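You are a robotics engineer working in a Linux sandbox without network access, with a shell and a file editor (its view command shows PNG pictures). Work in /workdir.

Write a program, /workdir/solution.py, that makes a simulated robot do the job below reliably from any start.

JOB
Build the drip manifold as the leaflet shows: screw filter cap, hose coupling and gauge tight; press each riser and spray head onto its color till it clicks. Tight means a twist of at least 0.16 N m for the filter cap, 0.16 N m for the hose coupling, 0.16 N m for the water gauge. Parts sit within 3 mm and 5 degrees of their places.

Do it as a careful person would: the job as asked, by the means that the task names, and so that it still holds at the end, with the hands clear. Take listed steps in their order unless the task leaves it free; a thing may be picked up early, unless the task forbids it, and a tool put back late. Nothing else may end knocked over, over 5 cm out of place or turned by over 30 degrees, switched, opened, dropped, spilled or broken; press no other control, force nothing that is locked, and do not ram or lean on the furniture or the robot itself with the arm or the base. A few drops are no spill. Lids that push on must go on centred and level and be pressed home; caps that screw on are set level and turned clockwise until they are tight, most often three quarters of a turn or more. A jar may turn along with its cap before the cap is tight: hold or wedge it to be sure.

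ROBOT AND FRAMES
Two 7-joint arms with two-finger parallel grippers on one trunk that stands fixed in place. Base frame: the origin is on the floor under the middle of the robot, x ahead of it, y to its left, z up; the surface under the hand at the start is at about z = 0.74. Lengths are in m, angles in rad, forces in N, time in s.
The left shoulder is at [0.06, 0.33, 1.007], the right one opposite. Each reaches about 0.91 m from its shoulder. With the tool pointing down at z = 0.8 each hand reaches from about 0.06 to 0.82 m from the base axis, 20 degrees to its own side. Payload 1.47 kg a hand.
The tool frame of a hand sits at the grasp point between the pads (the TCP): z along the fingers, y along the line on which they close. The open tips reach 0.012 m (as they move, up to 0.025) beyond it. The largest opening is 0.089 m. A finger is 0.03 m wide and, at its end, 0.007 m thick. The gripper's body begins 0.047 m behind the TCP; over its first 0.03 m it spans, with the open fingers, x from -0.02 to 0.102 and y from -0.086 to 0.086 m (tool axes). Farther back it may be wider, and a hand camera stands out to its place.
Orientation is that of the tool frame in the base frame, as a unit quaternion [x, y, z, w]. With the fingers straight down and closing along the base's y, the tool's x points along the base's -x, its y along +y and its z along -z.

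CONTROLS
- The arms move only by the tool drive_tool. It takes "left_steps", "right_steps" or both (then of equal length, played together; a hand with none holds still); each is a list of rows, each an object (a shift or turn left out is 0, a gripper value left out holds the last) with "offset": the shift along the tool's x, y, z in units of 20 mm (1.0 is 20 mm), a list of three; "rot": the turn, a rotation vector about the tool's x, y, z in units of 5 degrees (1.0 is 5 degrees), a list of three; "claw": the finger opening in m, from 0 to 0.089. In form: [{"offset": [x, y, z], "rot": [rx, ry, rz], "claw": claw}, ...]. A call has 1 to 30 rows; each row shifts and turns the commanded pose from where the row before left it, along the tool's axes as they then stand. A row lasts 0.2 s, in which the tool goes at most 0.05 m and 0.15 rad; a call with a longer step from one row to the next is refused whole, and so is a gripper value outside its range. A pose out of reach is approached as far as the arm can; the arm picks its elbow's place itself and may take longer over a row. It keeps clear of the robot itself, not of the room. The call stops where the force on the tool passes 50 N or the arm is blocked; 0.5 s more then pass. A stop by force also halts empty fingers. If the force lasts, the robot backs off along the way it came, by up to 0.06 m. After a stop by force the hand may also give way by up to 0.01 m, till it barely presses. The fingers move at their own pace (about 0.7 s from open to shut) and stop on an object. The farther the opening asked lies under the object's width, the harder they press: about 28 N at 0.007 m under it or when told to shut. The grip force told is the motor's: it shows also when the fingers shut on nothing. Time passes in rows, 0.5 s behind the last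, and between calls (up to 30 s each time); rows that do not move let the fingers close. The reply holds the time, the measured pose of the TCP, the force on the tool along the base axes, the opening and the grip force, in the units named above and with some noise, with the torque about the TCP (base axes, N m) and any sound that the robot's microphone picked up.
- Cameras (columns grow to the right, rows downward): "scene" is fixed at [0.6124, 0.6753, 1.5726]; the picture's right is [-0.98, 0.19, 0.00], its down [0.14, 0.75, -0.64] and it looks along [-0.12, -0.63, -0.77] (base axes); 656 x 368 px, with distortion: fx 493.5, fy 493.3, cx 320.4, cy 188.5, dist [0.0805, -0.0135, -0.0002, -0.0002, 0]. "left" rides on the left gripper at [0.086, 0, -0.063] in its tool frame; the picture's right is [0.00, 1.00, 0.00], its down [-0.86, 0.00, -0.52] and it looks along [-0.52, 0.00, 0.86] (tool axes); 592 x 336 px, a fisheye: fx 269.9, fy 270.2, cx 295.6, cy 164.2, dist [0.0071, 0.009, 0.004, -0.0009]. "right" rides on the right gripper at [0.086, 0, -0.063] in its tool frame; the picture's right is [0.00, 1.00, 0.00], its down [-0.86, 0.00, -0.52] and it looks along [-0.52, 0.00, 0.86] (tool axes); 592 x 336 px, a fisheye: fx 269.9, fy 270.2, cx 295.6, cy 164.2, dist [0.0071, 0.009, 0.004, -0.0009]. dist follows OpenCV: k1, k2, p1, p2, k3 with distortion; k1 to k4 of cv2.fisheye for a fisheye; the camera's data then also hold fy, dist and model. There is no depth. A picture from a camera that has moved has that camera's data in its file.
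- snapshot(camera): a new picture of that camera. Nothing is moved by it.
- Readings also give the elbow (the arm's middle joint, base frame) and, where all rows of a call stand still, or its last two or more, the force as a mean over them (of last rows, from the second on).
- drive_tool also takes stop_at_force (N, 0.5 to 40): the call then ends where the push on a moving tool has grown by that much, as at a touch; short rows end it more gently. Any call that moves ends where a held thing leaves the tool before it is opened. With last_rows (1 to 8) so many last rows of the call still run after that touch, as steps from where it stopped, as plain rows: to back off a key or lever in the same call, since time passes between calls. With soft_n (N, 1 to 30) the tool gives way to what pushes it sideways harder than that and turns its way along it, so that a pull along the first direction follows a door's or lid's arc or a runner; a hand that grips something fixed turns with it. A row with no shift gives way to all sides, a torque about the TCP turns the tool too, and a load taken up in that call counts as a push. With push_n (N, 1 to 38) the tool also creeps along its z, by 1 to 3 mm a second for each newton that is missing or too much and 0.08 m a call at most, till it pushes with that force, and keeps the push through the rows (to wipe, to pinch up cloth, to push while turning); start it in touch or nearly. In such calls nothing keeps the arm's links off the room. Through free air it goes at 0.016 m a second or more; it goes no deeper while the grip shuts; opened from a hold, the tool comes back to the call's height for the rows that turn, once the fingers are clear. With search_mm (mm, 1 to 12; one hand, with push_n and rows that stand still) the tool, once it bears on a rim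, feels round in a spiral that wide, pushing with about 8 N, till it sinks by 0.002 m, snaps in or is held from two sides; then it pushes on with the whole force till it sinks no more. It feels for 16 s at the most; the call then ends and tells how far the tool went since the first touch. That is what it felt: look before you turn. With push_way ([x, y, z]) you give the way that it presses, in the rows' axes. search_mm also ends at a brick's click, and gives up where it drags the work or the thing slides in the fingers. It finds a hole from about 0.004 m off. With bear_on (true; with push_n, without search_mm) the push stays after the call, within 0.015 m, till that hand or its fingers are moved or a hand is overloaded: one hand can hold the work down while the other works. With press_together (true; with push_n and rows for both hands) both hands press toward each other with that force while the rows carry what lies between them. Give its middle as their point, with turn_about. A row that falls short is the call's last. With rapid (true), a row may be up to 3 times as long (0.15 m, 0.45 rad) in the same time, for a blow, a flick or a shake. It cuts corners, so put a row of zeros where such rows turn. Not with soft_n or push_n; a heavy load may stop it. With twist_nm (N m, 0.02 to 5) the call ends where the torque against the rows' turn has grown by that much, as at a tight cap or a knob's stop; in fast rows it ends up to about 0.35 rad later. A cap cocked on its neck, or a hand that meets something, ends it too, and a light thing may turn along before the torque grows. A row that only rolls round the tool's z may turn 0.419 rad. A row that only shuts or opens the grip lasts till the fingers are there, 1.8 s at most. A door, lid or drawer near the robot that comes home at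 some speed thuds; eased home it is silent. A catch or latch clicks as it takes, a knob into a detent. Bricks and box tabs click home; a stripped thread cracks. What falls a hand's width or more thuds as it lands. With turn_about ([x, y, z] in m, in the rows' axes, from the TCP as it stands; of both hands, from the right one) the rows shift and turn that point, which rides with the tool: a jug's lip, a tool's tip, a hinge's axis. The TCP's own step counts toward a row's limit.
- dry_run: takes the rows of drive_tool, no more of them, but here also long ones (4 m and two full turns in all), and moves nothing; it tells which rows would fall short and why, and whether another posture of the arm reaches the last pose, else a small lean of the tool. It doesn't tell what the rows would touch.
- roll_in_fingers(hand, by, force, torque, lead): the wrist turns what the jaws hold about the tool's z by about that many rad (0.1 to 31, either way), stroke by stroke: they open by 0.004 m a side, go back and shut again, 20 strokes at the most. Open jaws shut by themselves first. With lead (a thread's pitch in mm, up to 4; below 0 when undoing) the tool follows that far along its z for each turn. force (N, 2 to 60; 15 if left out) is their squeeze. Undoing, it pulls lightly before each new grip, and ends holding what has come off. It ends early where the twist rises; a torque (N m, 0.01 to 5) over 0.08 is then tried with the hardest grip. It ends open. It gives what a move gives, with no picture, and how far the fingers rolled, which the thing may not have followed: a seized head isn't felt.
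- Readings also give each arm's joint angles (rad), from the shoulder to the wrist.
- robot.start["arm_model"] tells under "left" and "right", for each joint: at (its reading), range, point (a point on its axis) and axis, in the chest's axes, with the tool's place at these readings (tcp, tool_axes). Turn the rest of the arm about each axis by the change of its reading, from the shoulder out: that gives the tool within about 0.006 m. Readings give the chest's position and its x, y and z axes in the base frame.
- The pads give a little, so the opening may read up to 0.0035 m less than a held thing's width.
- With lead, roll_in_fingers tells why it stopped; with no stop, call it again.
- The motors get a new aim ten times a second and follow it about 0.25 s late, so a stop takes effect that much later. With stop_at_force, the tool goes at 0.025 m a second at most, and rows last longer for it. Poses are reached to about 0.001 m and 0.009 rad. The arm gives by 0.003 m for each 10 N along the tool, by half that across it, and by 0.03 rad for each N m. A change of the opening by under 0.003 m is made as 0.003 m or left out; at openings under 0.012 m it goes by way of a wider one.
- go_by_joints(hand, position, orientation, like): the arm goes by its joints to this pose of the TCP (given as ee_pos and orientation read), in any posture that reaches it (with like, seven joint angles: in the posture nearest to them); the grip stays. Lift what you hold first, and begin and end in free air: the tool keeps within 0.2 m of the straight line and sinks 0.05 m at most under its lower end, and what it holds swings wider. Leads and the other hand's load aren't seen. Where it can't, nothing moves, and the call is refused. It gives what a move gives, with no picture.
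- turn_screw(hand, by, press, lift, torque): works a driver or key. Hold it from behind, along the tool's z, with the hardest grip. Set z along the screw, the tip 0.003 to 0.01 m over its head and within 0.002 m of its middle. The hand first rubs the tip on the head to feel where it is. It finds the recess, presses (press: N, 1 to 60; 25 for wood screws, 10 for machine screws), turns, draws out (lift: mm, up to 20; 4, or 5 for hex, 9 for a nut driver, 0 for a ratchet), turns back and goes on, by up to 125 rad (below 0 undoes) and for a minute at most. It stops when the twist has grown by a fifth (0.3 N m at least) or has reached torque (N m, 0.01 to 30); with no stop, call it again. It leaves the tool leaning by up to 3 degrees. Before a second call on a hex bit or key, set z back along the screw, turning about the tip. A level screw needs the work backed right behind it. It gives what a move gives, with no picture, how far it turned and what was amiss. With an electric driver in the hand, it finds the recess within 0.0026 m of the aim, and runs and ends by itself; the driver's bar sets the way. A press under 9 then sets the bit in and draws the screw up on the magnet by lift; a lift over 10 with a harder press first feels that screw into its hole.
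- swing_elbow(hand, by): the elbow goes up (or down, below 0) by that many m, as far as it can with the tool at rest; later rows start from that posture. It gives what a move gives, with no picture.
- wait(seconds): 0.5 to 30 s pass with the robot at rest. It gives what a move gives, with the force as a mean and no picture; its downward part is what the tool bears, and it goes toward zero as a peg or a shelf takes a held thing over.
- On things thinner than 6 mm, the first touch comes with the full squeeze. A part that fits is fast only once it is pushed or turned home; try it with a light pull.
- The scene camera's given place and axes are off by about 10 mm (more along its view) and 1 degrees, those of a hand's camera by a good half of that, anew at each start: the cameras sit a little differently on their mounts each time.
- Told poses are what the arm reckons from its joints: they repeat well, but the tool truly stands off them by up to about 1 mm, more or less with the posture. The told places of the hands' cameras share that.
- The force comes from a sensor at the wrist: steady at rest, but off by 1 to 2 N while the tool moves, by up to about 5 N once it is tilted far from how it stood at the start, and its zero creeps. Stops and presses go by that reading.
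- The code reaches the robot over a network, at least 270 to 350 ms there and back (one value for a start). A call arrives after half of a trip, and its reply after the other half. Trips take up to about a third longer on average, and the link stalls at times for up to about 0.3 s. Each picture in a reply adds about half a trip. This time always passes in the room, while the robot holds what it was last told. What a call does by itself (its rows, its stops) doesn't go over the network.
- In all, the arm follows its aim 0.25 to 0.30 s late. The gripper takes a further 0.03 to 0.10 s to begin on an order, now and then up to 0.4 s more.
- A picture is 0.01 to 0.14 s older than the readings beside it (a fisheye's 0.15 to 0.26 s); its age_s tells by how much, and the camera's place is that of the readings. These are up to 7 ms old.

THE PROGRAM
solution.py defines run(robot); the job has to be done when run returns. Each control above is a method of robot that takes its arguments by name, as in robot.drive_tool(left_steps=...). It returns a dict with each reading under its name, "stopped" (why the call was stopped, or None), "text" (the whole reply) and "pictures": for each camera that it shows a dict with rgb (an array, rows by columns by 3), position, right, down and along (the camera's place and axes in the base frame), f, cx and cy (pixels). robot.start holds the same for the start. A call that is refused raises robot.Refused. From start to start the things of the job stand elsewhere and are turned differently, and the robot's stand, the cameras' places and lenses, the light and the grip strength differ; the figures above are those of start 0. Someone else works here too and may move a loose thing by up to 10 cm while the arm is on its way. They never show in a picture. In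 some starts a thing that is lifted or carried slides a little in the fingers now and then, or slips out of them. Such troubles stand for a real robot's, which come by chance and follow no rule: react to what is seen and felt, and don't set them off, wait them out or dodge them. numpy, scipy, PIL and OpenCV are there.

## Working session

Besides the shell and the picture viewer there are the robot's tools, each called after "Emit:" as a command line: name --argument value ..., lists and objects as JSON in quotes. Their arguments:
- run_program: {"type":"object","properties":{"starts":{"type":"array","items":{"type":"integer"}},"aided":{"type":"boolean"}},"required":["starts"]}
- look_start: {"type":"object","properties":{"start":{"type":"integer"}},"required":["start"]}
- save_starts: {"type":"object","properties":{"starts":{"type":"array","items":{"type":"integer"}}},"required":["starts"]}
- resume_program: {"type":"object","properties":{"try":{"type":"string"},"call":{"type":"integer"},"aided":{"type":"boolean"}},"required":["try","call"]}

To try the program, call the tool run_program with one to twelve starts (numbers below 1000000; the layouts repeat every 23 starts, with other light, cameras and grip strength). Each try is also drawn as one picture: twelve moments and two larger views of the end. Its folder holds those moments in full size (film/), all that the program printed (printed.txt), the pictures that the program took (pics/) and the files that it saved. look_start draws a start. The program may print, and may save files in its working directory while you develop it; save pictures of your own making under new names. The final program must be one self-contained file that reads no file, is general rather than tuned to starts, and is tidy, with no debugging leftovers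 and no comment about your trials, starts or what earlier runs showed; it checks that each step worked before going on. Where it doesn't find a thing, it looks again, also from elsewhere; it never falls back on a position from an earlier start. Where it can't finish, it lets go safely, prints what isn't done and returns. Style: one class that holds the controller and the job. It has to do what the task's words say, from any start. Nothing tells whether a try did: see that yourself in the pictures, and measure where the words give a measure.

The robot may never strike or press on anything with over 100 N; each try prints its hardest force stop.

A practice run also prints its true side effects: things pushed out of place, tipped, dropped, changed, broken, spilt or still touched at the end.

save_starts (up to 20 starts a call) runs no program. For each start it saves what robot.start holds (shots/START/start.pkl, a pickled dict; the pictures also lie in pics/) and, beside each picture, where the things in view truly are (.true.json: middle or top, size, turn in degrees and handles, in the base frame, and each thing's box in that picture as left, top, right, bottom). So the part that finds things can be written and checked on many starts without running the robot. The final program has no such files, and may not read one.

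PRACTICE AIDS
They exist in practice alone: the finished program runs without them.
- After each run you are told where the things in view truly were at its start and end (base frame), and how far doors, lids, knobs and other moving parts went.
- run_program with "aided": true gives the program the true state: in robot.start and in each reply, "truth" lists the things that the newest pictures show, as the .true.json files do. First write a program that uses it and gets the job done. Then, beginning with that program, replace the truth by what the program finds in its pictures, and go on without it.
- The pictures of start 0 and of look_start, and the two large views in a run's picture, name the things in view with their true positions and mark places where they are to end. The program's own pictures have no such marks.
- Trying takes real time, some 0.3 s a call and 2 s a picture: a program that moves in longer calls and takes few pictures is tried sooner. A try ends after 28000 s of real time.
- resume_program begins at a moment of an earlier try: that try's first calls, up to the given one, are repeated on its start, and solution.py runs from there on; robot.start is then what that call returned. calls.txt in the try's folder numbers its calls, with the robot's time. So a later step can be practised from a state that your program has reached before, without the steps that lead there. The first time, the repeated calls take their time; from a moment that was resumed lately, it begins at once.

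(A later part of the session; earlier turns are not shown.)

```bash
cd /workdir && cat src/b2_parts.py src/c_vision.py
```

```text
# ---------------------------------------------------------------- the kit

COLOURS = ('red', 'yellow', 'green', 'blue')
INLET, HOUSING, GAUGE_PORT = -150, -85, -15
SOCKETS = dict(zip(COLOURS, (40, 77, 114, 151)))
RISER_LENGTHS = dict(zip(COLOURS, (66, 81, 96, 111)))
RISER_FOOT = 50
MANIFOLD = [
    box((-179.6, -44.8, 0), (179.6, 44.8, 18), 'board'),
    lathe((-169, 0, 'grey'), (-169, 15.5, 'grey'), (-134.5, 15.5, 'grey'), (-134.5, 13.5, 'grey'),
          (164.5, 13.5, 'grey'), (164.5, 15.7, 'grey'), (174.5, 15.7, 'grey'), (174.5, 0),
          at=pose(31.4 * Z) @ about(Y, 90)),
    lathe((31, 14, 'grey'), (60, 14, 'grey'), (60, 9.7, 'grey'), (72, 9.7, 'grey'), (72, 0),
          at=pose(INLET * X)),
    lathe((18, 20.9, 'black'), (69, 20.9, 'black'), (69, 16, 'black'), (79.5, 16, 'black'), (79.5, 0),
          at=pose(HOUSING * X)),
    lathe((31, 10.8, 'grey'), (64, 10.8, 'grey'), (64, 0), at=pose(GAUGE_PORT * X)),
    *(box((x - 15.6, -42, 18), (x + 15.6, -22.2, 18.3), colour) for colour, x in SOCKETS.items()),
    *(lathe((31, 10.3, 'grey'), (56.5, 10.3, colour), (61.1, 10.3, colour), (61.1, 6.3, colour),
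            (59.9, 6.3, 'grey'), (RISER_FOOT, 6.3, 'grey'), (RISER_FOOT, 0), at=pose(x * X))
      for colour, x in SOCKETS.items()),
]
SCREEN = lathe((0, 0, 'unknown'), (0, 12.8, 'orange'), (5, 12.8, 'unknown'), (21.5, 12.8, 'orange'),
               (24.5, 12.8, 'unknown'), (40, 12.8, 'orange'), (46, 12.8, 'orange'), (46, 0))
CAP = lathe((0, 0, 'black'), (0, 22, 'black'), (28, 22, 'slate'), (28, 0))
COUPLING = lathe((0, 0, 'brass'), (0, 15, 'brass'), (14, 15, 'brass'), (14, 12.5, 'brass'),
                 (17, 12.5, 'brass'), (17, 8.7, 'brass'), (28.5, 8.7, 'brass'), (28.5, 7.5, 'brass'),
                 (33, 7.5, 'black'), (35, 7.5, 'brass'), (40, 7.5, 'brass'), (40, 0))
GAUGE = lathe((0, 0, 'brass'), (0, 6.5, 'brass'), (20, 6.5, 'unknown'), (20, 21, 'unknown'),
              (38, 21, 'white'), (38, 0))


def riser_shape(colour):
    top = RISER_LENGTHS[colour]
    return lathe((0, 0, 'black'), (0, 5.8, 'black'), (12, 5.8, colour), (12, 9, colour), (28, 9, colour),
                 (28, 5.8, 'black'), (top - 8, 5.8, 'black'), (top - 8, 3.6, colour), (top, 3.6, colour),
                 (top, 0))


def head_shape(colour):
    return lathe((9, 0, 'black'), (9, 4, 'black'), (1.5, 4, colour), (0, 5.5, colour), (0, 8.2, colour),
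                 (13.2, 8.2, colour), (14.7, 6.7, colour), (14.7, 2.3, 'black'), (17.5, 2.3, colour),
                 (20.3, 7.8, colour), (21, 7.8, colour), (21, 0))


def resting(piece, spot, tilt, floor=0.0):
    """The piece's pose when it lies at this tilt with the spot on its axis over the origin."""
    lying = about(Y, tilt) @ pose(-spot * Z)
    return raised(lying, floor - apply(lying, convex_bits(piece).reshape(-1, 3))[:, 2].min())


def new_part(name, piece, paint, spot, tilts, floor=0.0, pitch=0.0, **figures):
    """A part of the kit.

    It is found by a paint round a spot of its axis, resting at one of the tilts (upright on this
    floor). It is gripped over a span of its axis where it has a width, no lower than lowest. It goes
    onto a port: its foot meets the rim, is set down to its seat, and ends at home.
    """
    return Record(name=name, piece=piece, paint=paint, spot=spot, pitch=pitch,
                  top=piece.profile[:, 0].max(), radius=piece.profile[:, 1].max(),
                  rests=[resting(piece, spot, tilt, 0 if tilt else floor) for tilt in tilts],
                  state='loose', at=None, **figures)


def kit():
    """The parts, in the leaflet's order."""
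    parts = [
        new_part('filter screen', SCREEN, 'orange', 45, (0, 90), span=(36, 46), width=25.6, lowest=36.5,
                 port=HOUSING, rim=80, seat=46, home=46),
        new_part('filter cap', CAP, 'slate', 27, (0,), span=(8, 28), width=44, lowest=6,
                 port=HOUSING, rim=80, seat=78, home=70, pitch=2),
        new_part('hose coupling', COUPLING, 'brass', 12, (104, 0), span=(0, 14), width=30, lowest=-7,
                 port=INLET, rim=73, seat=71, home=62, pitch=2),
        new_part('water gauge', GAUGE, 'white', 38, (0,), span=(21, 38), width=42, lowest=20,
                 port=GAUGE_PORT, rim=64, seat=60, home=54, pitch=1.5),
    ]
    for colour, top in RISER_LENGTHS.items():
        parts.append(new_part(colour + ' riser', riser_shape(colour), colour, 20,
                              (0, 90 + np.degrees(3.1 / (top - 36))), floor=7,
                              span=(top - 36, top - 8), width=11.6, lowest=30,
                              port=SOCKETS[colour], rim=61.5, seat=RISER_FOOT + 2, home=RISER_FOOT))
    for colour, top in RISER_LENGTHS.items():
        rim = RISER_FOOT + top
        parts.append(new_part(colour + ' spray head', head_shape(colour), colour, 10, (90, 0, 180),
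                              span=(0, 13), width=16.4, lowest=-30,
                              port=SOCKETS[colour], rim=rim, seat=rim - 3.5, home=rim - 9))
    return parts


def middle_of(part, at):
    return place_of(at @ pose(part.top / 2 * Z))


def hold_of(part, slant, along, depth):
    """The part's pose in the tool's axes when the point that far along it lies this deep in the fingers."""
    inside = pose((fingertip(part.width) - np.asarray(depth))[..., None] * Z)
    return inside @ about(Y, 180 - slant) @ pose(-np.asarray(along)[..., None] * Z)


def holds_for(part, rest):
    """The best hold at each slant for the part where it rests like this, and the cost of each."""
    tip, (low, high) = fingertip(part.width), part.span
    lying = abs(rest[2, 2]) < 0.9
    choices = grid(np.arange(low - 10, high + 10, 1.0), np.arange(0, 16, 0.5))
    holds, costs = [], []
    for slant in np.outer((-1, 1), np.arange(40, 101, 5)).flat if lying else np.arange(-30, 31, 10):
        trial = hold_of(part, slant, *choices.T)
        line = apply(trial, np.linspace(low, high, 14)[:, None] * Z)
        inside = np.clip(np.minimum(15 - np.abs(line[..., 0]), tip - line[..., 2]) / 5, 0, 1)
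        middle = (line * inside[..., None]).sum(1) / (inside.sum(1)[:, None] + 1e-9)
        cost = (4 * (1 - inside.mean(1)) + 0.05 * np.abs(middle[:, 0]) + 0.01 * np.abs(tip - middle[:, 2] - 12)
                + (0 if lying else abs(slant) / 15))
        pads = apply(inverse(trial), grid((-15, 15), (0,), (tip, tip - 30)))
        floors = [apply(rest @ about(Z, spin), pads)[..., 2].min(1) for spin in (0, 180)]
        cost[(pads[..., 2].min(1) < part.lowest) | (np.maximum(*floors) < 1.3) | (line[:, -1, 2] < -20)] = np.inf
        if cost.min() < 2.5 or not lying:
            holds.append(trial[cost.argmin()])
            costs.append(cost.min())
    return np.array(holds), np.array(costs)


def turning_hold(part, slant):
    """The deepest hold at this slant that stays above the port, with the axis through the pads."""
    depth, angle = 12, np.radians(slant)
    return hold_of(part, slant, max(part.lowest, 1) + depth * np.cos(angle) + 15 * abs(np.sin(angle)), depth)

# ---------------------------------------------------------------- pictures and colours

WOOD = np.array([1.2, 1.0, 0.76])
# Mean and spread of warmth, of greenness and of lightness; how greenness goes with warmth.
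PAINTS = {
    'unknown': (0, 60, 0, 40, 0.5, 3, 0),
    'wood': (14, 1.8, 0.6, 0.7, 1.05, 0.28, -0.05),
    'pale wood': (11, 2.5, 0.8, 1, 1.42, 0.08, 0),
    'board': (21, 3, -1.5, 0.9, 0.8, 0.3, 0),
    'orange': (33, 9, -5.7, 1.3, 1.05, 0.22, -0.21),
    'red': (37, 8, -17, 2, 0.65, 0.35, -0.39),
    'brass': (32, 8, 4.2, 2.3, 0.55, 0.45, 0),
    'yellow': (32, 8, 9.2, 1.8, 1.05, 0.3, 0.11),
    'green': (-1, 4.5, 17, 5, 0.5, 0.4, -0.4),
    'blue': (-25, 9, -5.3, 1.3, 0.65, 0.38, 0.07),
    'black': (4, 8, -0.3, 1, -0.05, 0.45, 0),
    'slate': (0, 3.5, 0, 0.8, 0.3, 0.4, 0),
    'grey': (-0.5, 3, 0, 0.7, 0.8, 0.35, 0),
    'white': (-0.5, 2, 0.1, 0.6, 1.5, 0.17, 0),
}
PAINT_NUMBER = {name: k for k, name in enumerate(PAINTS)}
PAINT_TABLE = np.array(list(PAINTS.values()), np.float32).T


def paint_fits(colours):
    """For each evened colour, how well it passes for each paint, from 0 to 1."""
    red, green, blue = np.moveaxis(colours, -1, 0)[..., None]
    total = red + green + blue + 0.25
    warmth = 100 * (red - blue) / total - PAINT_TABLE[0]
    greenness = 100 * (green - (red + blue) / 2) / total - PAINT_TABLE[2] - PAINT_TABLE[6] * warmth
    lightness = np.log(total + 0.05) - PAINT_TABLE[4]
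    spreads = PAINT_TABLE[1:6:2]
    off = (warmth / spreads[0]) ** 2 + (greenness / spreads[1]) ** 2 + (lightness / spreads[2]) ** 2
    likely = np.exp(-6 * np.log1p(off / 9)) / spreads.prod(0)
    fits = np.minimum(3 * likely / likely.max(-1, keepdims=True), 1)
    fits[..., 0] = 0
    return fits


def picture_from(data, hand, opening):
    """A picture with its lens, the told pose of its camera, and gains that even out the light."""
    rgb = np.ascontiguousarray(data['rgb'])
    pixels = rgb[::4, ::4].reshape(-1, 3).astype(float)
    ratios = pixels / (pixels[:, 1:2] + 1)
    wood = pixels[(np.abs(ratios - WOOD) < 0.12).all(1) & (pixels[:, 1] > 70) & (pixels[:, 0] < 252)]
    if len(wood) < 100:
        wood = 180 * WOOD[None]
    gains = WOOD / np.median(wood / wood[:, 1:2], 0) / np.percentile(wood[:, 1], 60)
    turn = Rotation.from_matrix(np.transpose([data['right'], data['down'], data['along']]))
    told = pose(1000 * (data['position'] - TABLE), turn.as_rotvec())
    tool = told @ inverse(CAMERA)
    return Record(rgb=rgb, gains=gains.astype(np.float32), hand=hand, told=told, camera=told, tool=tool,
                  fingers=moved(finger_shape(opening), tool), bend=[float(k) for k in data['dist']],
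                  focal=np.array([data['f'], data['fy']]), middle=np.array([data['cx'], data['cy']]))


def bending(picture, angle):
    square, (a, b, c, d) = angle * angle, picture.bend
    return 1 + square * (a + square * (b + square * (c + square * d)))


def project(picture, points):
    """Where points, given in the camera's axes, fall in a fisheye picture."""
    off = np.hypot(points[..., 0], points[..., 1]) + 1e-9
    angle = np.minimum(np.arctan2(off, points[..., 2]), 1.5)
    return points[..., :2] * (angle * bending(picture, angle) / off)[..., None] * picture.focal + picture.middle


def rays_through(picture, pixels):
    """The directions, in the camera's axes, that these pixels look along."""
    flat = (pixels - picture.middle) / picture.focal
    angle = bent = length(flat)
    for _ in range(3):
        angle = bent / bending(picture, angle)
    return np.concatenate([unit(flat) * np.sin(angle)[..., None], np.cos(angle)[..., None]], -1)


def in_view(picture, pixels, border=2):
    size = np.array(picture.rgb.shape[1::-1])
    inside = ((pixels > border) & (pixels < size - 1 - border)).all(-1)
    return inside & (length(pixels - picture.middle) < 295 - border)


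def colours_at(picture, pixels):
    """The evened colours at a two-dimensional array of pixel positions."""
    return cv2.remap(picture.rgb, pixels.astype(np.float32), None, cv2.INTER_LINEAR) * picture.gains


def finger_shape(opening):
    inner, tip, shape = opening / 2, fingertip(opening), []
    for at in about(Z, (0, 180)):
        shape += [box((-16, inner + 0.7, tip - 12), (16, inner + 9, tip + 1.5), at=at),
                  box((-16, inner + 0.7, tip - 45), (16, inner + 17, tip - 8), at=at),
                  box((-17, inner - 8, -80), (17, inner + 40, tip - 38), at=at)]
    return shape


# ---------------------------------------------------------------- matching shapes with pictures

def hits_on(piece, start, ways):
    """How far rays go, in the piece's own axes, till they meet each of its faces."""
    if piece.profile is None:
        walls = (piece.bounds[:, None] - start) / ways
        near, far = walls.min(0).max(1), walls.max(0).min(1)
        return np.where((near < far) & (near > 0), near, np.inf)[:, None]
    (low, radius), (rise, swell) = piece.profile[:-1].T, (piece.profile[1:] - piece.profile[:-1]).T
    rise = np.where(rise == 0, 0.02, rise)
    width, growth = radius + swell / rise * (start[2] - low), swell / rise * ways[:, 2:]
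    a = ways[:, :1] ** 2 + ways[:, 1:2] ** 2 - growth ** 2
    b = ways[:, :2] @ start[:2, None] - width * growth
    gap = b ** 2 - a * (start[:2] @ start[:2] - width ** 2)
    root = np.sqrt(np.maximum(gap, 0))
    both = np.array([-b - root, -b + root]) / a
    share = (start[2] + both * ways[:, 2:] - low) / rise
    return np.where((gap > 0) & (share >= 0) & (share <= 1) & (both > 0), both, np.inf).min(0)


def cast(shape, eye, ways):
    """For rays from the eye, the distance to the nearest face of the shape, and its paint."""
    nearest, paint = np.full(len(ways), np.inf), np.zeros(len(ways), int)
    middles = np.array([piece.pose[:3] @ piece.middle for piece in shape]) - eye
    room = length(middles) ** 2 - np.array([piece.size for piece in shape]) ** 2
    passing = middles @ ways.T > np.where(room > 0, np.sqrt(np.abs(room)), -np.inf)[:, None]
    for k in np.flatnonzero(passing.any(1)):
        piece, rays = shape[k], np.flatnonzero(passing[k])
        turn = piece.pose[:3, :3]
        hits = hits_on(piece, (eye - place_of(piece.pose)) @ turn, ways[rays] @ turn + 1e-12)
        distance, faces = hits.min(1), np.array([PAINT_NUMBER[name] for name in piece.paints])[hits.argmin(1)]
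        closer = distance < nearest[rays]
        nearest[rays[closer]], paint[rays[closer]] = distance[closer], faces[closer]
    return nearest, paint


def free_sight(picture, ways, in_the_way):
    """How far the camera sees along these directions of its own, past the fingers and other things."""
    return cast([*picture.fingers, *in_the_way], place_of(picture.camera), ways @ picture.camera[:3, :3].T)[0]


def edges_of(piece, eye):
    """Points and directions along every line of the piece that may show as an edge."""
    if piece.profile is None:
        corners = grid(*piece.bounds.T)
        lines = [(corners[k], corners[k + bit]) for k in range(8) for bit in (1, 2, 4) if not k & bit]
        points, ways, spacing = [], [], 12
    else:
        x, y, height = apply(inverse(piece.pose), eye[None])[0]
        facing, away = np.arctan2(y, x), np.hypot(x, y) + 1e-9
        lines, points, ways, spacing = [], [], [], 2.5
        for level, radius in piece.profile[piece.profile[:, 1] > 0]:
            angles = np.linspace(0, 2 * np.pi, int(min(2.4 * radius + 4, 44)), endpoint=False)
            out = np.stack([np.cos(angles), np.sin(angles), 0 * angles], 1)
            points.append(radius * out + level * Z)
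            ways.append(out[:, [1, 0, 2]] * (-1, 1, 0))
        for (low, radius), (high, top) in zip(piece.profile, piece.profile[1:]):
            cosine = (radius + (top - radius) / (high - low + 1e-9) * (height - low)) / away
            if high > low and abs(cosine) < 1:
                for angle in facing + np.arccos(cosine) * np.array([-1, 1]):
                    out = np.array([np.cos(angle), np.sin(angle), 0])
                    lines.append((radius * out + low * Z, top * out + high * Z))
    for begin, end in lines:
        count = int(min(length(end - begin) / spacing + 0.5, 20))
        points.append(begin + (np.arange(count)[:, None] + 0.5) / max(count, 1) * (end - begin))
        ways.append(np.repeat([end - begin], count, 0))
    return apply(piece.pose, np.vstack(points)), np.vstack(ways) @ piece.pose[:3, :3].T


def outline(shape, seen_at, picture, in_the_way=(), border=6):
    """The edges between paints that a shape shows when it stands at this pose before the camera."""
    eye = place_of(inverse(seen_at))
    points, ways = map(np.vstack, zip(*(edges_of(piece, eye) for piece in shape)))
    pixels = project(picture, apply(seen_at, points))
    keep = in_view(picture, pixels, border)
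    points, ways, pixels = points[keep], ways[keep], pixels[keep]
    aside = 0.3 * unit(np.cross(ways, points - eye))
    depths, paints = (np.reshape(answer, (2, -1)) for answer in cast(
        shape, eye, unit(np.vstack([points - aside, points + aside]) - eye)))
    distance = length(points - eye)
    keep = (paints[0] != paints[1]) & (np.abs(depths.min(0) - distance) < 4)
    keep[keep] = free_sight(picture, unit(apply(seen_at, points[keep])), in_the_way) > distance[keep]
    points, pixels, paints = points[keep], pixels[keep], paints[:, keep]
    along = unit(project(picture, apply(seen_at, points + 0.3 * unit(ways[keep]))) - pixels)
    normals = along[:, ::-1] * (1, -1)
    beside = project(picture, apply(seen_at, points + aside[keep])) - pixels
    normals *= np.sign((normals * beside).sum(1))[:, None]
    change = np.subtract(*np.eye(len(PAINTS))[paints[::-1]]) / np.maximum((paints > 0).sum(0), 1)[:, None]
    return Record(points=points, pixels=pixels, normals=normals, change=change)


def search_edges(picture, edges, reach):
    """How far along its normal each edge is found, and how well the colours there bear it out."""
    steps = np.arange(-2 * reach - 3, 2 * reach + 4) / 2
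    colours = colours_at(picture, edges.pixels[:, None] + steps[:, None] * edges.normals[:, None])
    side = np.einsum('nms,ns->nm', paint_fits(colours), edges.change)
    support = np.maximum(side[:, 6:] - side[:, :-6], 0)
    slope = length(colours[:, 2:] - colours[:, :-2])
    best = (support * slope[:, 2:-2] * np.exp(-(steps[3:-3] / reach) ** 2)).argmax(1)
    rows = np.arange(len(best))
    before, peak, after = (slope[rows, best + k] for k in (1, 2, 3))
    fine = np.clip((after - before) / np.maximum(2 * peak - before - after, 1e-3) / 4, -0.5, 0.5)
    return steps[best + 3] + fine, support[rows, best]


def align(shape, pictures, seen_at, spread, reaches=(4, 2, 2), in_the_way=()):
    """Fit numbers, expected within the spread round zero, so that the shape matches the pictures.

    seen_at(numbers, picture) is the shape's pose before that picture's camera. Returns the numbers
    and a score from 0 to 1: the share of the shape's edges that the pictures show in place.
    """
    spread = np.asarray(spread, float)
    numbers, score = np.zeros(len(spread)), 0.0
    for reach in reaches:
        effects, misses, weights = [], [], []
        for picture in pictures:
            poses = seen_at(numbers + np.vstack([0 * spread, 0.01 * np.diag(spread)]), picture)
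            edges = outline(shape, poses[0], picture, in_the_way, reach + 2)
            if len(edges.points) >= 8:
                shifts = project(picture, apply(poses[1:], edges.points)) - edges.pixels
                effects.append(100 * (shifts * edges.normals).sum(2).T)
                miss, weight = search_edges(picture, edges, reach)
                misses.append(miss)
                weights.append(weight)
        if not effects:
            return numbers, 0.0
        effect, miss, weight = map(np.concatenate, (effects, misses, weights))
        left = miss
        for scale in np.geomspace(reach, max(reach / 5, 0.5), 5):
            trust = effect.T * weight / (1 + (left / scale) ** 2)
            step = np.linalg.solve(trust @ effect + np.eye(len(spread)), trust @ miss - numbers / spread)
            left = miss - effect @ step
        numbers = numbers + step * spread
        score = (weight * np.exp(-(left / 1.5) ** 2)).sum() / (len(weight) + 5)
    return numbers, score



def likeness(piece, paint, at, pictures, in_the_way=()):
    """From 0 to 1, how well the piece at this pose covers the patch of its paint in the pictures."""
    shared, either = 0.0, 5.0
    for picture in pictures:
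        seen_at = inverse(picture.camera) @ at
        corners = project(picture, apply(seen_at, convex_bits(piece).reshape(-1, 3)))
        low, high = corners.min(0), corners.max(0)
        border, step = 0.25 * (high - low).min(), max(1, np.sqrt(np.prod(high - low) / 700))
        pixels = grid(*(np.arange(a - border, b + border, step) for a, b in zip(low, high)))
        pixels = pixels[in_view(picture, pixels)]
        if len(pixels):
            ways = rays_through(picture, pixels)
            distance, paints = cast(moved([piece], seen_at), np.zeros(3), ways)
            counted = free_sight(picture, ways, in_the_way) >= distance
            fits = paint_fits(colours_at(picture, pixels[None]))[0]
            shared += fits[np.arange(len(paints)), paints][counted].sum()
            either += (np.where(np.isinf(distance), fits[:, PAINT_NUMBER[paint]], paints > 0)[counted].sum()
                       + 0.25 * (paints[~counted] > 0).sum())
    return shared / either
```

```bash
cd /workdir && cat src/d_finding.py
```

```text
# ---------------------------------------------------------------- finding things on the table

SPOT = 2 * CELL
SPOTS = grid(*(corner + SPOT * np.arange(size // 2) for corner, size in zip(MAP_CORNER, MAP_SIZE)), (0,))
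SPOTS = SPOTS.reshape(MAP_SIZE[0] // 2, MAP_SIZE[1] // 2, 3)


def read_paints(picture, in_the_way=()):
    """Note at half size how the picture fits each paint; the first layer tells where it has a free view."""
    pixels = np.dstack(np.meshgrid(*(np.arange(0, size, 2) for size in picture.rgb.shape[1::-1])))
    ways = rays_through(picture, pixels[::2, ::2])
    hidden = np.isfinite(free_sight(picture, ways.reshape(-1, 3), in_the_way)).reshape(ways.shape[:2])
    hidden = cv2.resize(cv2.dilate(np.uint8(hidden), None), pixels.shape[1::-1])
    fits = paint_fits(picture.rgb[::2, ::2] * picture.gains)
    fits[..., 0] = in_view(picture, pixels) & (hidden == 0)
    picture.fits = np.ascontiguousarray(np.moveaxis(np.uint8(255 * fits), -1, 0))


def sightings(picture, level, paint):
    """For the spots of a level plane: how well each shows the paint, and how well it is seen."""
    points = np.float32(apply(inverse(picture.camera), SPOTS + level * Z))
    pixels = np.float32(project(picture, points) / 2)
    seen, fit = (cv2.remap(picture.fits[k], pixels, None, cv2.INTER_LINEAR) / 255
                 for k in (0, PAINT_NUMBER[paint]))
    return fit * seen, seen * np.minimum(300 / length(points), 1) ** 2


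def votes(pictures, level, paint):
    """How well the pictures agree that the paint lies at each spot of a level plane."""
    total, weight = 0, 0.2
    for picture in pictures:
        fit, seen = sightings(picture, level, paint)
        total, weight = total + fit * seen, weight + seen
    return total / weight


def blurred(values, by):
    return cv2.GaussianBlur(np.float32(values), None, by / SPOT)


def best_match(marks, yaws):
    """The pose on the table at which marks, each a map and a place on the thing, add up highest."""
    found = []
    for turned in about(Z, yaws):
        match = sum(np.roll(values, np.rint(-turned[:2, :2] @ place / SPOT).astype(int), (0, 1))
                    for values, place in marks)
        found.append((match.max(), pose(SPOTS.reshape(-1, 3)[match.argmax()]) @ turned))
    return max(found, key=lambda entry: entry[0])[1]


def rough_manifold(pictures):
    """The manifold by its coloured tags and rings."""
    marks = [(blurred(votes(pictures, level, colour), 5), (x, y))
             for colour, x in SOCKETS.items() for level, y in ((18, -32), (60, 0))]
    board = blurred(votes(pictures, 18, 'board'), 5) / 4
    marks += [(board, place) for place in grid((-160, -50, 60, 160), (32,))]
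    return best_match(marks, np.arange(0, 360, 3))


def calibrate(pictures, manifold, reaches):
    """Fit the manifold's pose together with the way each camera sits on its hand."""
    def placed(numbers):
        return manifold @ pose(numbers[..., :3], numbers[..., 3:4] * Z)

    def mount(numbers, hand):
        own = numbers[..., 4 + 6 * HANDS.index(hand):]
        return pose(own[..., :3], own[..., 3:6])

    numbers, score = align(
        MANIFOLD, pictures, lambda n, picture: inverse(picture.camera @ mount(n, picture.hand)) @ placed(n),
        [8, 8, 0.1, 0.04] + 2 * [3, 3, 4, 0.008, 0.008, 0.008], reaches)
    return placed(numbers), {hand: mount(numbers, hand) for hand in HANDS}, score


def leaflets(pictures, manifold):
    """The shapes of the sheets of paper that lean back behind the line of the manifold."""
    bare = sum(fit * (seen > 0.2) for fit, seen in (sightings(p, 0, 'wood') for p in pictures)) > 0.8
    spots = apply(inverse(manifold), SPOTS)
    paper = ~bare & (blurred(votes(pictures, 0, 'white'), 6) > 0.25) & (np.abs(spots[..., 1] - 95) < 50)
    paper = cv2.morphologyEx(np.uint8(paper), cv2.MORPH_OPEN, np.ones((3, 3))) > 0
    count, labels = cv2.connectedComponents(cv2.dilate(np.uint8(paper), np.ones((9, 9))))
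    shape = []
    for sheet in (spots[paper & (labels == k)] for k in range(1, count)):
        (left, front, _), right = np.percentile(sheet, 0.5, axis=0) - SPOT, sheet[:, 0].max() + SPOT
        before = (left < spots[..., 0]) & (spots[..., 0] < right) & (np.abs(spots[..., 1] - front + 60) < 60)
        if len(sheet) * SPOT ** 2 > 3000 and bare[before].mean() > 0.15:
            at = manifold @ pose(front * Y)
            shape += [box((left, 0, 0), (right, 3, 300), at=at @ about(X, -27)),
                      box((left, 135, 0), (right, 200, 268), at=at)]
    return shape


def blocks(pictures, parts):
    """The shapes of the gauge's block, a pale square with a hole, and of the one that holds the risers."""
    pale = votes(pictures, 17, 'pale wood')
    marks = [(pale, place) for place in grid((-18, -8, 8, 18), (-18, 18))] + [(-4 * pale, (0, 0))]
    marks += [(-pale, place[::way]) for place in grid((-12, 12), (-33, 33)) for way in (1, -1)]
    marks += [(pale, place[::-1]) for place in grid((-8, 8), (-18, 18))]
    shape = [lathe((0, 34, 'unknown'), (17, 34, 'unknown'), (17, 0), at=best_match(marks, np.arange(0, 90, 10)))]
    feet = [place_of(part.at) * (1, 1, 0) for part in parts
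            if part.at is not None and 'riser' in part.name and part.at[2, 2] > 0.9]
    for one, other in zip(feet, feet[1:]):
        at = pose(one, np.arctan2(*(other - one)[1::-1]) * Z)
        shape.append(box((-25, -25, 0), (length(other - one) + 25, 25, 19), at=at))
    return shape


def table_and_clutter(pictures, known):
    """Where the table is, and a height map of the things on it that are not known."""
    bare = cv2.medianBlur(np.uint8(votes(pictures, 0, 'wood') > 0.3), 3)
    _, labels, figures, _ = cv2.connectedComponentsWithStats(1 - bare)
    small = (figures[:, cv2.CC_STAT_AREA] * SPOT ** 2 < 30000)[labels] & (bare == 0)
    explained = cv2.dilate(np.uint8(heights_of(known)[::2, ::2] > 0), np.ones((9, 9))) > 0
    return (bare > 0) | small, np.kron(np.int16(55) * (small & ~explained), np.ones((2, 2), np.int16))


def free_places(table, maps, room, near):
    """Some places on the table, close to a point, that have this much room round them."""
    free = cv2.distanceTransform(np.uint8(table & (maps[0][::2, ::2] == 0)), cv2.DIST_L2, 5) * SPOT
    cost = np.where(free > 0.6 * room, length(SPOTS - near) + 15 * np.maximum(room - free, 0), np.inf)
    places = []
    while len(places) < 7 and np.isfinite(cost.min()):
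        places.append(SPOTS.reshape(-1, 3)[cost.argmin()])
        cost[length(SPOTS - places[-1]) < 60] = np.inf
    return np.reshape(places, (-1, 3))


def sees(picture, place, in_the_way):
    point = apply(inverse(picture.camera), place[None])
    return (in_view(picture, project(picture, point), 12)
            & (free_sight(picture, unit(point), in_the_way) > length(point)))[0]


def settle(part, at, pictures, in_the_way, reaches=(5, 3, 2), spread=4.0):
    """Shift and turn the part on the table till it matches the pictures; its score and pose."""
    middle = apply(at, part.spot * Z[None])[0]

    def placed(numbers):
        return pose(middle + numbers[..., :3], numbers[..., 3:] * Z) @ pose(-middle) @ at

    numbers, score = align([part.piece], pictures, lambda n, picture: inverse(picture.camera) @ placed(n),
                           (spread, spread, 1e-3, 0.4), reaches, in_the_way)
    at = placed(numbers)
    return np.sqrt(score * likeness(part.piece, part.paint, at, pictures, in_the_way)), at


def confirm(part, at, picture, in_the_way):
    """The best score and pose of the part near this pose, also the other way round or in another rest."""
    tries = [settle(part, at, [picture], in_the_way, (10, 5, 3, 2))]
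    if part.top < 25:
        at = tries[0][1]
        under = pose(middle_of(part, at) * (1, 1, 0))
        for rest in part.rests:
            for yaw in np.arange(0, 360, 45 if abs(rest[2, 2]) < 0.9 else 360):
                tries.append(settle(part, under @ about(Z, yaw) @ rest, [picture], in_the_way, (6, 3, 2)))
    return max(tries, key=lambda entry: entry[0])


def search(part, pictures, in_the_way, allowed):
    """The best score and pose of the part, among the allowed spots where its paint shows."""
    found = [(0.0, None)]
    for rest in part.rests:
        level = apply(rest, part.spot * Z[None])[0, 2]
        patch = votes(pictures, level, part.paint)
        peaks = (blurred(patch, 0.5 * part.radius) - 0.8 * blurred(patch, 1.5 * part.radius)) * allowed
        tops = np.flatnonzero((peaks == cv2.dilate(peaks, np.ones((7, 7)))) & (peaks > max(0.08, 0.4 * peaks.max())))
        for top in sorted(tops, key=lambda k: -peaks.flat[k])[:5]:
            spot = SPOTS.reshape(-1, 3)[top]
            near = sorted((picture for picture in pictures if sees(picture, spot + level * Z, in_the_way)),
                          key=lambda picture: length(place_of(picture.camera) - spot))[:3]
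            yaws = np.arange(0, 360, 45 if abs(rest[2, 2]) < 0.9 else 360)
            tries = [settle(part, at, near[:1], in_the_way, (5, 3)) for at in pose(spot) @ about(Z, yaws) @ rest]
            for score, at in sorted(tries, key=lambda entry: -entry[0])[:3]:
                if score > 0.2:
                    score, at = settle(part, at, near, in_the_way, (3, 2, 2))
                    found.append((score * (0.9 if abs(rest[2, 2]) > 0.9 and rest is not part.rests[0] else 1), at))
    return max(found, key=lambda entry: entry[0])


def refit_manifold(shape, at, pictures, in_the_way):
    """The score and pose of the manifold, with what is on it, near where it was."""
    def placed(numbers):
        return at @ pose(numbers[..., :3], numbers[..., 3:] * Z)

    numbers, score = align(shape, pictures, lambda n, picture: inverse(picture.camera) @ placed(n),
                           (4, 4, 0.03, 0.03), (8, 4, 2, 2), in_the_way)
    return score, placed(numbers)


def refit_hold(part, hold, picture, reaches=(8, 4, 2, 2)):
    """The score and hold of the part as the picture shows it between the fingers."""
    middle = apply(hold, np.mean(part.span) * Z[None])[0]

    def held(numbers):
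        return pose(middle + numbers[..., :3], numbers[..., 3:] * Y) @ pose(-middle) @ hold

    numbers, score = align([part.piece], [picture], lambda n, _: inverse(picture.camera) @ picture.tool @ held(n),
                           (2, 0.5, 2, 0.05), reaches)
    hold = held(numbers)
    return np.sqrt(score * likeness(part.piece, part.paint, picture.tool @ hold, [picture])), hold
```

```bash
cd /workdir && cat src/e_motion.py
```

```text
# ---------------------------------------------------------------- the controller and the job

FOUND = 0.45
TIGHT = 0.23
LOOKOUTS = {'left': ((-320, 60), (-100, -130), (-330, -40)), 'right': ((320, 60), (100, -130), (330, -40))}


class Assembler:
    """Drives the two arms and builds the manifold. A step that fails raises RuntimeError."""

    def __init__(self, robot):
        self.robot = robot
        self.state = robot.start
        self.arms = {hand: arm_from(robot.start, hand) for hand in HANDS}
        self.mounts = {hand: np.eye(4) for hand in HANDS}
        self.parts = kit()
        self.manifold = None
        self.fixtures = []
        self.clutter = np.full(MAP_SIZE, 125, np.int16)
        self.table = None
        self.held = None
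        self.clicked = False

    # ------------------------------------------------------------ readings and calls

    def tool(self, hand):
        turn = Rotation.from_quat(self.state[hand + '_orientation']).as_rotvec()
        return pose(1000 * (self.state[hand + '_ee_pos'] - TABLE), turn)

    def joints(self, hand):
        """The joint angles; of the two sets that bend the shoulder alike, the one with less twist."""
        joints = np.array(self.state[hand + '_joint angles'])
        if abs(joints[2]) > np.pi / 2 and abs(joints[0]) > np.pi / 2:
            joints[:3] = joints[:3] * (1, -1, 1) - np.pi * np.sign(joints[:3]) * (1, 0, 1)
        return joints

    def opening(self, hand):
        return 1000 * self.state[hand + '_width']

    def twist(self, hand):
        return self.state[hand + '_torque'][2]

    def drive(self, hand, rows, **options):
        """Play the rows; tell why they were stopped, if they were."""
        for first in range(0, len(rows), 30):
            self.state = self.robot.drive_tool(**{hand + '_steps': rows[first:first + 30]}, **options)
            self.clicked |= any(line.startswith('heard') and ('snap' in line or 'click' in line)
                                for line in self.state['text'].splitlines())
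            if self.state['stopped']:
                break
        if self.held and self.opening(self.held.hand) < 0.6 * self.held.part.width:
            part, self.held = self.held.part, None
            part.state, part.at = 'lost', self.tool(hand)
            raise RuntimeError(f'the {part.name} slipped from the fingers')
        return self.state['stopped']

    def move(self, hand, goal, start=None, step=45.0, **options):
        """Go straight to the goal and come to rest."""
        start = self.tool(hand) if start is None else start
        return self.drive(hand, rows_along(divided([start, goal], step)) + [{}], **options)

    def lift(self, hand, by):
        self.move(hand, raised(self.tool(hand), by), step=20)

    def grip(self, hand, opening):
        self.drive(hand, [{'claw': min(opening, OPEN) / 1000}])

    def push_down(self, hand, force, bias):
        """Press straight down while giving way to the sides."""
        way = -self.tool(hand)[2, :3]
        self.drive(hand, [{}] * 6, push_n=float(np.clip(force + bias, 1, 38)), push_way=way.tolist(), soft_n=1)

    def snapshot(self, hand):
        picture = picture_from(self.robot.snapshot(camera=hand)['pictures'][hand], hand, self.opening(hand))
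        picture.camera = picture.told @ self.mounts[hand]
        return picture

    # ------------------------------------------------------------ what stands where

    def assembly(self):
        """The shape of the manifold with the parts that are fast on it, in its own axes."""
        return MANIFOLD + [moved([part.piece], pose((part.port, 0, part.home)))[0]
                           for part in self.parts if part.state == 'done']

    def loose_things(self, but=None):
        return self.fixtures + [moved([part.piece], part.at)[0] for part in self.parts
                                if part is not but and part.state in ('loose', 'set')]

    def things(self, but=None):
        return moved(self.assembly(), self.manifold) + self.loose_things(but)

    def relief(self, but=None, clutter=True):
        return widened(np.maximum(heights_of(self.things(but)), self.clutter * clutter))

    def over_port(self, part, height):
        return self.manifold @ pose((part.port, 0, height))

    # ------------------------------------------------------------ getting about

    def crowding(self, maps, tools, opening):
        """A cost for how near the hand comes to things at each pose; inf where it would touch."""
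        return (nearness(maps, apply(tools, finger_points(opening)), 2, 6, True)
                + nearness(maps, apply(tools, body_points(opening)), 6, 16))

    def postures(self, hand, maps, tools, headroom=0.0):
        """For each tool pose the best joint angles that also reach that much higher, and their cost."""
        arm, now = self.arms[hand], self.joints(hand)
        aim = place_of(tools) - arm.points[0]
        seeds = np.tile([[0, 0.3, 0, 1.7, 0, 1.2, 0], [0, 0.3, 0, 2.0, 1.9, 1.2, 0],
                         [0, 0.3, 0, 2.0, -1.9, 1.2, 0], [*now[:6], 0]], (len(tools), 1, 1))
        seeds[:, :3, 0] = np.arctan2(aim[:, 1], aim[:, 0])[:, None] * arm.axes[0, 2]
        goals = np.repeat(tools, 4, 0)
        joints, reached = backward(arm, goals, seeds.reshape(-1, 7))
        cost = nearness(maps, link_points(arm, joints), 56, 80)
        if headroom:
            joints, higher = backward(arm, raised(goals, headroom), joints, 8)
            reached &= higher
        strain = np.maximum(np.abs(joints - (0, 0.3, 0, 1.65, 0, 1.3, 0)) - (1.5, 0.7, 0.7, 0.85, 2.4, 0.8, 2.5), 0)
        cost += 3 * strain.sum(1) + 0.15 * np.abs(joints - now).max(1) + np.where(reached, 0, np.inf)
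        best = cost.reshape(-1, 4).argmin(1) + 4 * np.arange(len(tools))
        return joints[best], cost[best]

    def choices(self, hand, maps, tools, opening, headroom):
        """The joints above, and the cost of, every tool pose of an array."""
        flat = tools.reshape(-1, 4, 4)
        joints, cost = np.zeros((len(flat), 7)), np.where(flat[:, 2, 2] < 0.2, 0, np.inf)
        cost[cost == 0] = self.crowding(maps, flat[cost == 0], opening)
        clear = np.isfinite(cost)
        if clear.any():
            joints[clear], posture = self.postures(hand, maps, flat[clear], headroom)
            cost[clear] += posture
        return joints.reshape(*tools.shape[:-2], 7), cost.reshape(tools.shape[:-2])

    def grasps(self, hand, maps, part, places, holds, headroom):
        """The best way round for the hand, for the part at each of the places in each of the holds."""
        spins = about(Z, np.arange(0, 360, 15 if abs(places[0, 2, 2]) > 0.9 else 180))
        tools = places[:, None, None] @ spins @ inverse(holds)[:, None]
        joints, cost = self.choices(hand, maps, tools, part.width + 11, headroom)
        best = (*np.indices(cost.shape[:2]), cost.argmin(2))
        return Record(tools=tools[best], joints=joints[best], cost=cost[best])

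    def routes(self, hand, maps, goal, joints):
        """Clear paths to the goal that follow an even change of the joints, the best first."""
        arm, start, now = self.arms[hand], self.tool(hand), self.joints(hand)
        trial = forward(arm, np.linspace(now, joints, 13))[0]
        shifts, turns = gap(trial[:-1], trial[1:])
        along = np.linspace(now, joints, int(12 * max(shifts.max() / 43, turns.max() / 7.5)) + 2)
        direct = np.array([start, *forward(arm, along[1:-1])[0], goal])
        inward = unit((arm.points[0] - place_of(direct)) * (1, 1, 0))
        solid = [finger_points(self.opening(hand)), body_points(self.opening(hand))]
        if self.held and self.held.hand == hand:
            solid.append(apply(self.held.hold, convex_bits(self.held.part.piece)[:, ::2].reshape(-1, 3)))
        found = []
        for level in (0, 80, 110, 140, 170, 200, 235, 270, 310, 350):
            rise = np.maximum(level - direct[:, 2, 3], 0)[:, None]
            inner = np.linspace(0, 1, len(direct))[:, None]
            over = pose(rise * (Z + 0.25 * inward * np.minimum(10 * inner * (1 - inner), 1))) @ direct
            bent, reached = backward(arm, over, along, 8)
            path = divided([start, *over, goal])
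            path = path[np.append(True, np.abs(np.diff(path, axis=0)).max((1, 2)) > 1e-6)]
            points = apply(divided(path, 12, 0.07)[1:], np.vstack(solid))
            if (reached | (rise[:, 0] == 0))[1:].all() and not intrusion(maps, points, 2).any():
                near = ((intrusion(maps, points, 16) > 0) + 5 * (intrusion(maps, points, 6) > 0)
                        + 1 * (points[..., 2].min(1) < 55)).sum()
                found.append((near + 5 * (intrusion(maps, link_points(arm, bent), 56) > 0).sum() + level / 200, path))
        return [path for _, path in sorted(found, key=lambda entry: entry[0])]

    def travel(self, hand, maps, goal, joints):
        """Take the hand through free air to the goal."""
        if np.abs(joints - self.joints(hand)).max() < 1.5 and np.less(gap(self.tool(hand), goal), (12, 12)).all():
            return self.move(hand, goal)
        for path in self.routes(hand, maps, goal, joints)[:3]:
            coarse = path[np.unique(np.linspace(0, len(path) - 1, 31).round().astype(int))]
            if 'fall short' not in self.robot.dry_run(**{hand + '_steps': rows_along(coarse)})['text']:
                stopped = self.drive(hand, rows_along(path) + [{}])
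                if stopped or np.greater(gap(self.tool(hand), goal), (10, 5)).any():
                    raise RuntimeError(f'the {hand} hand did not arrive: {stopped}')
                return
        raise RuntimeError(f'the {hand} hand has no clear way')

    def park(self, hand):
        shoulder = self.arms[hand].points[0]
        goal = pose((shoulder[0] + 230, 1.45 * shoulder[1], 330))
        goal = goal @ about(Z, 90 * np.sign(shoulder[1])) @ POINTING_DOWN
        if gap(self.tool(hand), goal)[0] > 30:
            maps = self.relief(clutter=self.table is None)
            self.travel(hand, maps, goal, self.postures(hand, maps, goal[None])[0][0])

    def make_way_for(self, hand):
        self.park(HANDS[1 - HANDS.index(hand)])

    # ------------------------------------------------------------ looking

    def view(self, hand, target, distance, yaw=None, pitch=10):
        """Pictures, one or none, of the target from about this distance and direction."""
        self.make_way_for(hand)
        maps = self.relief()
        angles = grid(np.arange(0, 360, 15), (-20, -10, 0, 10, 20, 30, 40))
        tools = about(Z, angles[:, 0]) @ POINTING_DOWN @ about(Y, angles[:, 1])
        tools = pose(target - place_of(tools @ CAMERA @ pose(distance * Z))) @ tools
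        sight = target + np.linspace(0.3, 1, 30)[:, None] * (place_of(tools @ CAMERA) - target)[:, None]
        solid = apply(tools, np.vstack([finger_points(OPEN), body_points(OPEN)]))
        joints, cost = self.postures(hand, maps, tools)
        cost += np.abs(angles[:, 1] - pitch) / 15
        if yaw is not None:
            cost += np.abs((angles[:, 0] - yaw + 180) % 360 - 180) / 15
        cost[(intrusion(maps, sight, 0) > 0) | (intrusion(maps, solid, 16) > 0)] = np.inf
        for k in np.argsort(cost)[:min(3, np.isfinite(cost).sum())]:
            try:
                self.travel(hand, maps, tools[k], joints[k])
                return [self.snapshot(hand)]
            except RuntimeError as setback:
                print(f'Trying another viewpoint: {setback}.')
        return []

    def nearest_hand(self, place):
        return min(HANDS, key=lambda hand: length(self.arms[hand].points[0] - place))

    def on_bench(self, x, y, height):
        return place_of(self.manifold @ pose((x, y, height)))

    def adopt(self, pictures, reaches):
        """Fit the manifold and the cameras' mounts to the pictures, and keep them if they match."""
        manifold, changes, score = calibrate(pictures, self.manifold, reaches)
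        if score > 0.35:
            self.manifold = manifold
            self.mounts = {hand: self.mounts[hand] @ changes[hand] for hand in HANDS}
            for picture in pictures:
                picture.camera = picture.told @ self.mounts[picture.hand]
        return score > 0.35

    def find_manifold(self):
        """Find the manifold from where the hands stand, else from higher up and other sides."""
        pictures = [picture_from(self.state['pictures'][hand], hand, self.opening(hand)) for hand in HANDS]
        for shift, turn in (((60, 0, 70), 40), ((60, 0, 0), 50), ((-120, 60, 0), 45), (None, None)):
            for picture in pictures:
                read_paints(picture)
            self.manifold = rough_manifold(pictures)
            if self.adopt(pictures, (8, 5, 3, 2)):
                return pictures
            for hand, side in zip(HANDS, (1, -1)) if shift else ():
                tool = self.tool(hand)
                self.move(hand, pose(place_of(tool) + np.multiply(shift, (1, side, 1)))
                          @ about(Z, side * turn) @ pose(-place_of(tool)) @ tool)
                pictures.append(self.snapshot(hand))
        self.manifold = None
        raise RuntimeError('the manifold is nowhere to be seen')

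    def survey(self):
        """Look at the bench from many sides: this tells how the cameras sit and where all things are."""
        pictures = self.find_manifold()
        self.fixtures = leaflets(pictures, self.manifold)
        for hand, side, middle in zip(HANDS, (1, -1), (-20, 70)):
            close = self.on_bench(middle, 0, 85)
            far = [self.on_bench(x, y, 130) for x, y in LOOKOUTS[hand]]
            for target, distance, yaw, pitch in ((close, 180, 15, 0), (far[0], 200, 45, 10), (close, 170, 90, 20),
                                                 (far[1], 220, 90, 25), (far[2], 200, 135, 15),
                                                 (close, 180, 180, 25), (close, 180, 255, 5)):
                pictures += self.view(hand, target, distance, side * yaw, pitch)
        if not (self.adopt(pictures, (10, 6, 3, 2)) and self.adopt(pictures[2:], (2, 2))):
            raise RuntimeError('the pictures of the manifold do not agree')
        for picture in pictures:
            read_paints(picture)
        self.fixtures = leaflets(pictures, self.manifold)
        for part in self.parts:
            part.state = 'lost'
        for picture in pictures:
            read_paints(picture, self.things())
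        for part in self.parts:
            self.spot(part, pictures, clutter=False)
        self.fixtures += blocks(pictures, self.parts)
        self.table, self.clutter = table_and_clutter(pictures, self.things())

    def spot(self, part, pictures, clutter=True):
        """Search the pictures for the part, away from other things; tell whether it is there."""
        others = self.things(part)
        taken = np.maximum(heights_of(others), self.clutter * clutter)[::2, ::2] > 19
        score, at = search(part, pictures, others, ~taken)
        if score > FOUND:
            part.state, part.at = 'loose', at
        return score > FOUND

    def look_for(self, part):
        """Find a lost part again: first round where it last was, then all over the bench."""
        targets = [self.on_bench(x, y, 130) for places in LOOKOUTS.values() for x, y in places]
        if part.at is not None:
            last = place_of(part.at) * (1, 1, 0) + 130 * Z
            targets = [last, last] + sorted(targets, key=lambda target: length(target - last))
        pictures = []
        for k, target in enumerate(targets):
            hand = self.nearest_hand(target)
            for picture in self.view(hand, target, 190, (60 + 110 * (k % 2)) * (1 if hand == 'left' else -1)):
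                read_paints(picture, moved(self.assembly(), self.manifold) + self.fixtures)
                pictures.append(picture)
                if self.spot(part, pictures):
                    return self.review(pictures)
        if not self.spot(part, pictures, clutter=False):
            raise RuntimeError(f'the {part.name} is nowhere to be seen')

    def review(self, pictures):
        """Search anew for any loose part that the pictures no longer show in its place."""
        for part in self.parts:
            if part.state == 'loose':
                others = self.things(part)
                showing = [picture for picture in pictures if sees(picture, middle_of(part, part.at), others)]
                if showing and settle(part, part.at, showing, others)[0] < 0.25:
                    self.spot(part, pictures)

    def check_manifold(self, picture):
        """Follow the manifold, which may have slid; tell whether it was near its place."""
        held = moved([self.held.part.piece], picture.tool @ self.held.hold) if self.held else []
        score, at = refit_manifold(self.assembly(), self.manifold, [picture], self.loose_things() + held)
        near = score > 0.3
        if not near:
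            pictures = [picture] + self.view(picture.hand, self.on_bench(0, 0, 130), 220)
            for picture in pictures:
                read_paints(picture)
            score, at = refit_manifold(self.assembly(), rough_manifold(pictures), pictures[-1:], ())
        if score <= 0.3:
            raise RuntimeError('the manifold is not where it was')
        for part in self.parts:
            if part.state == 'set':
                part.at = at @ inverse(self.manifold) @ part.at
        self.manifold = at
        return near
```

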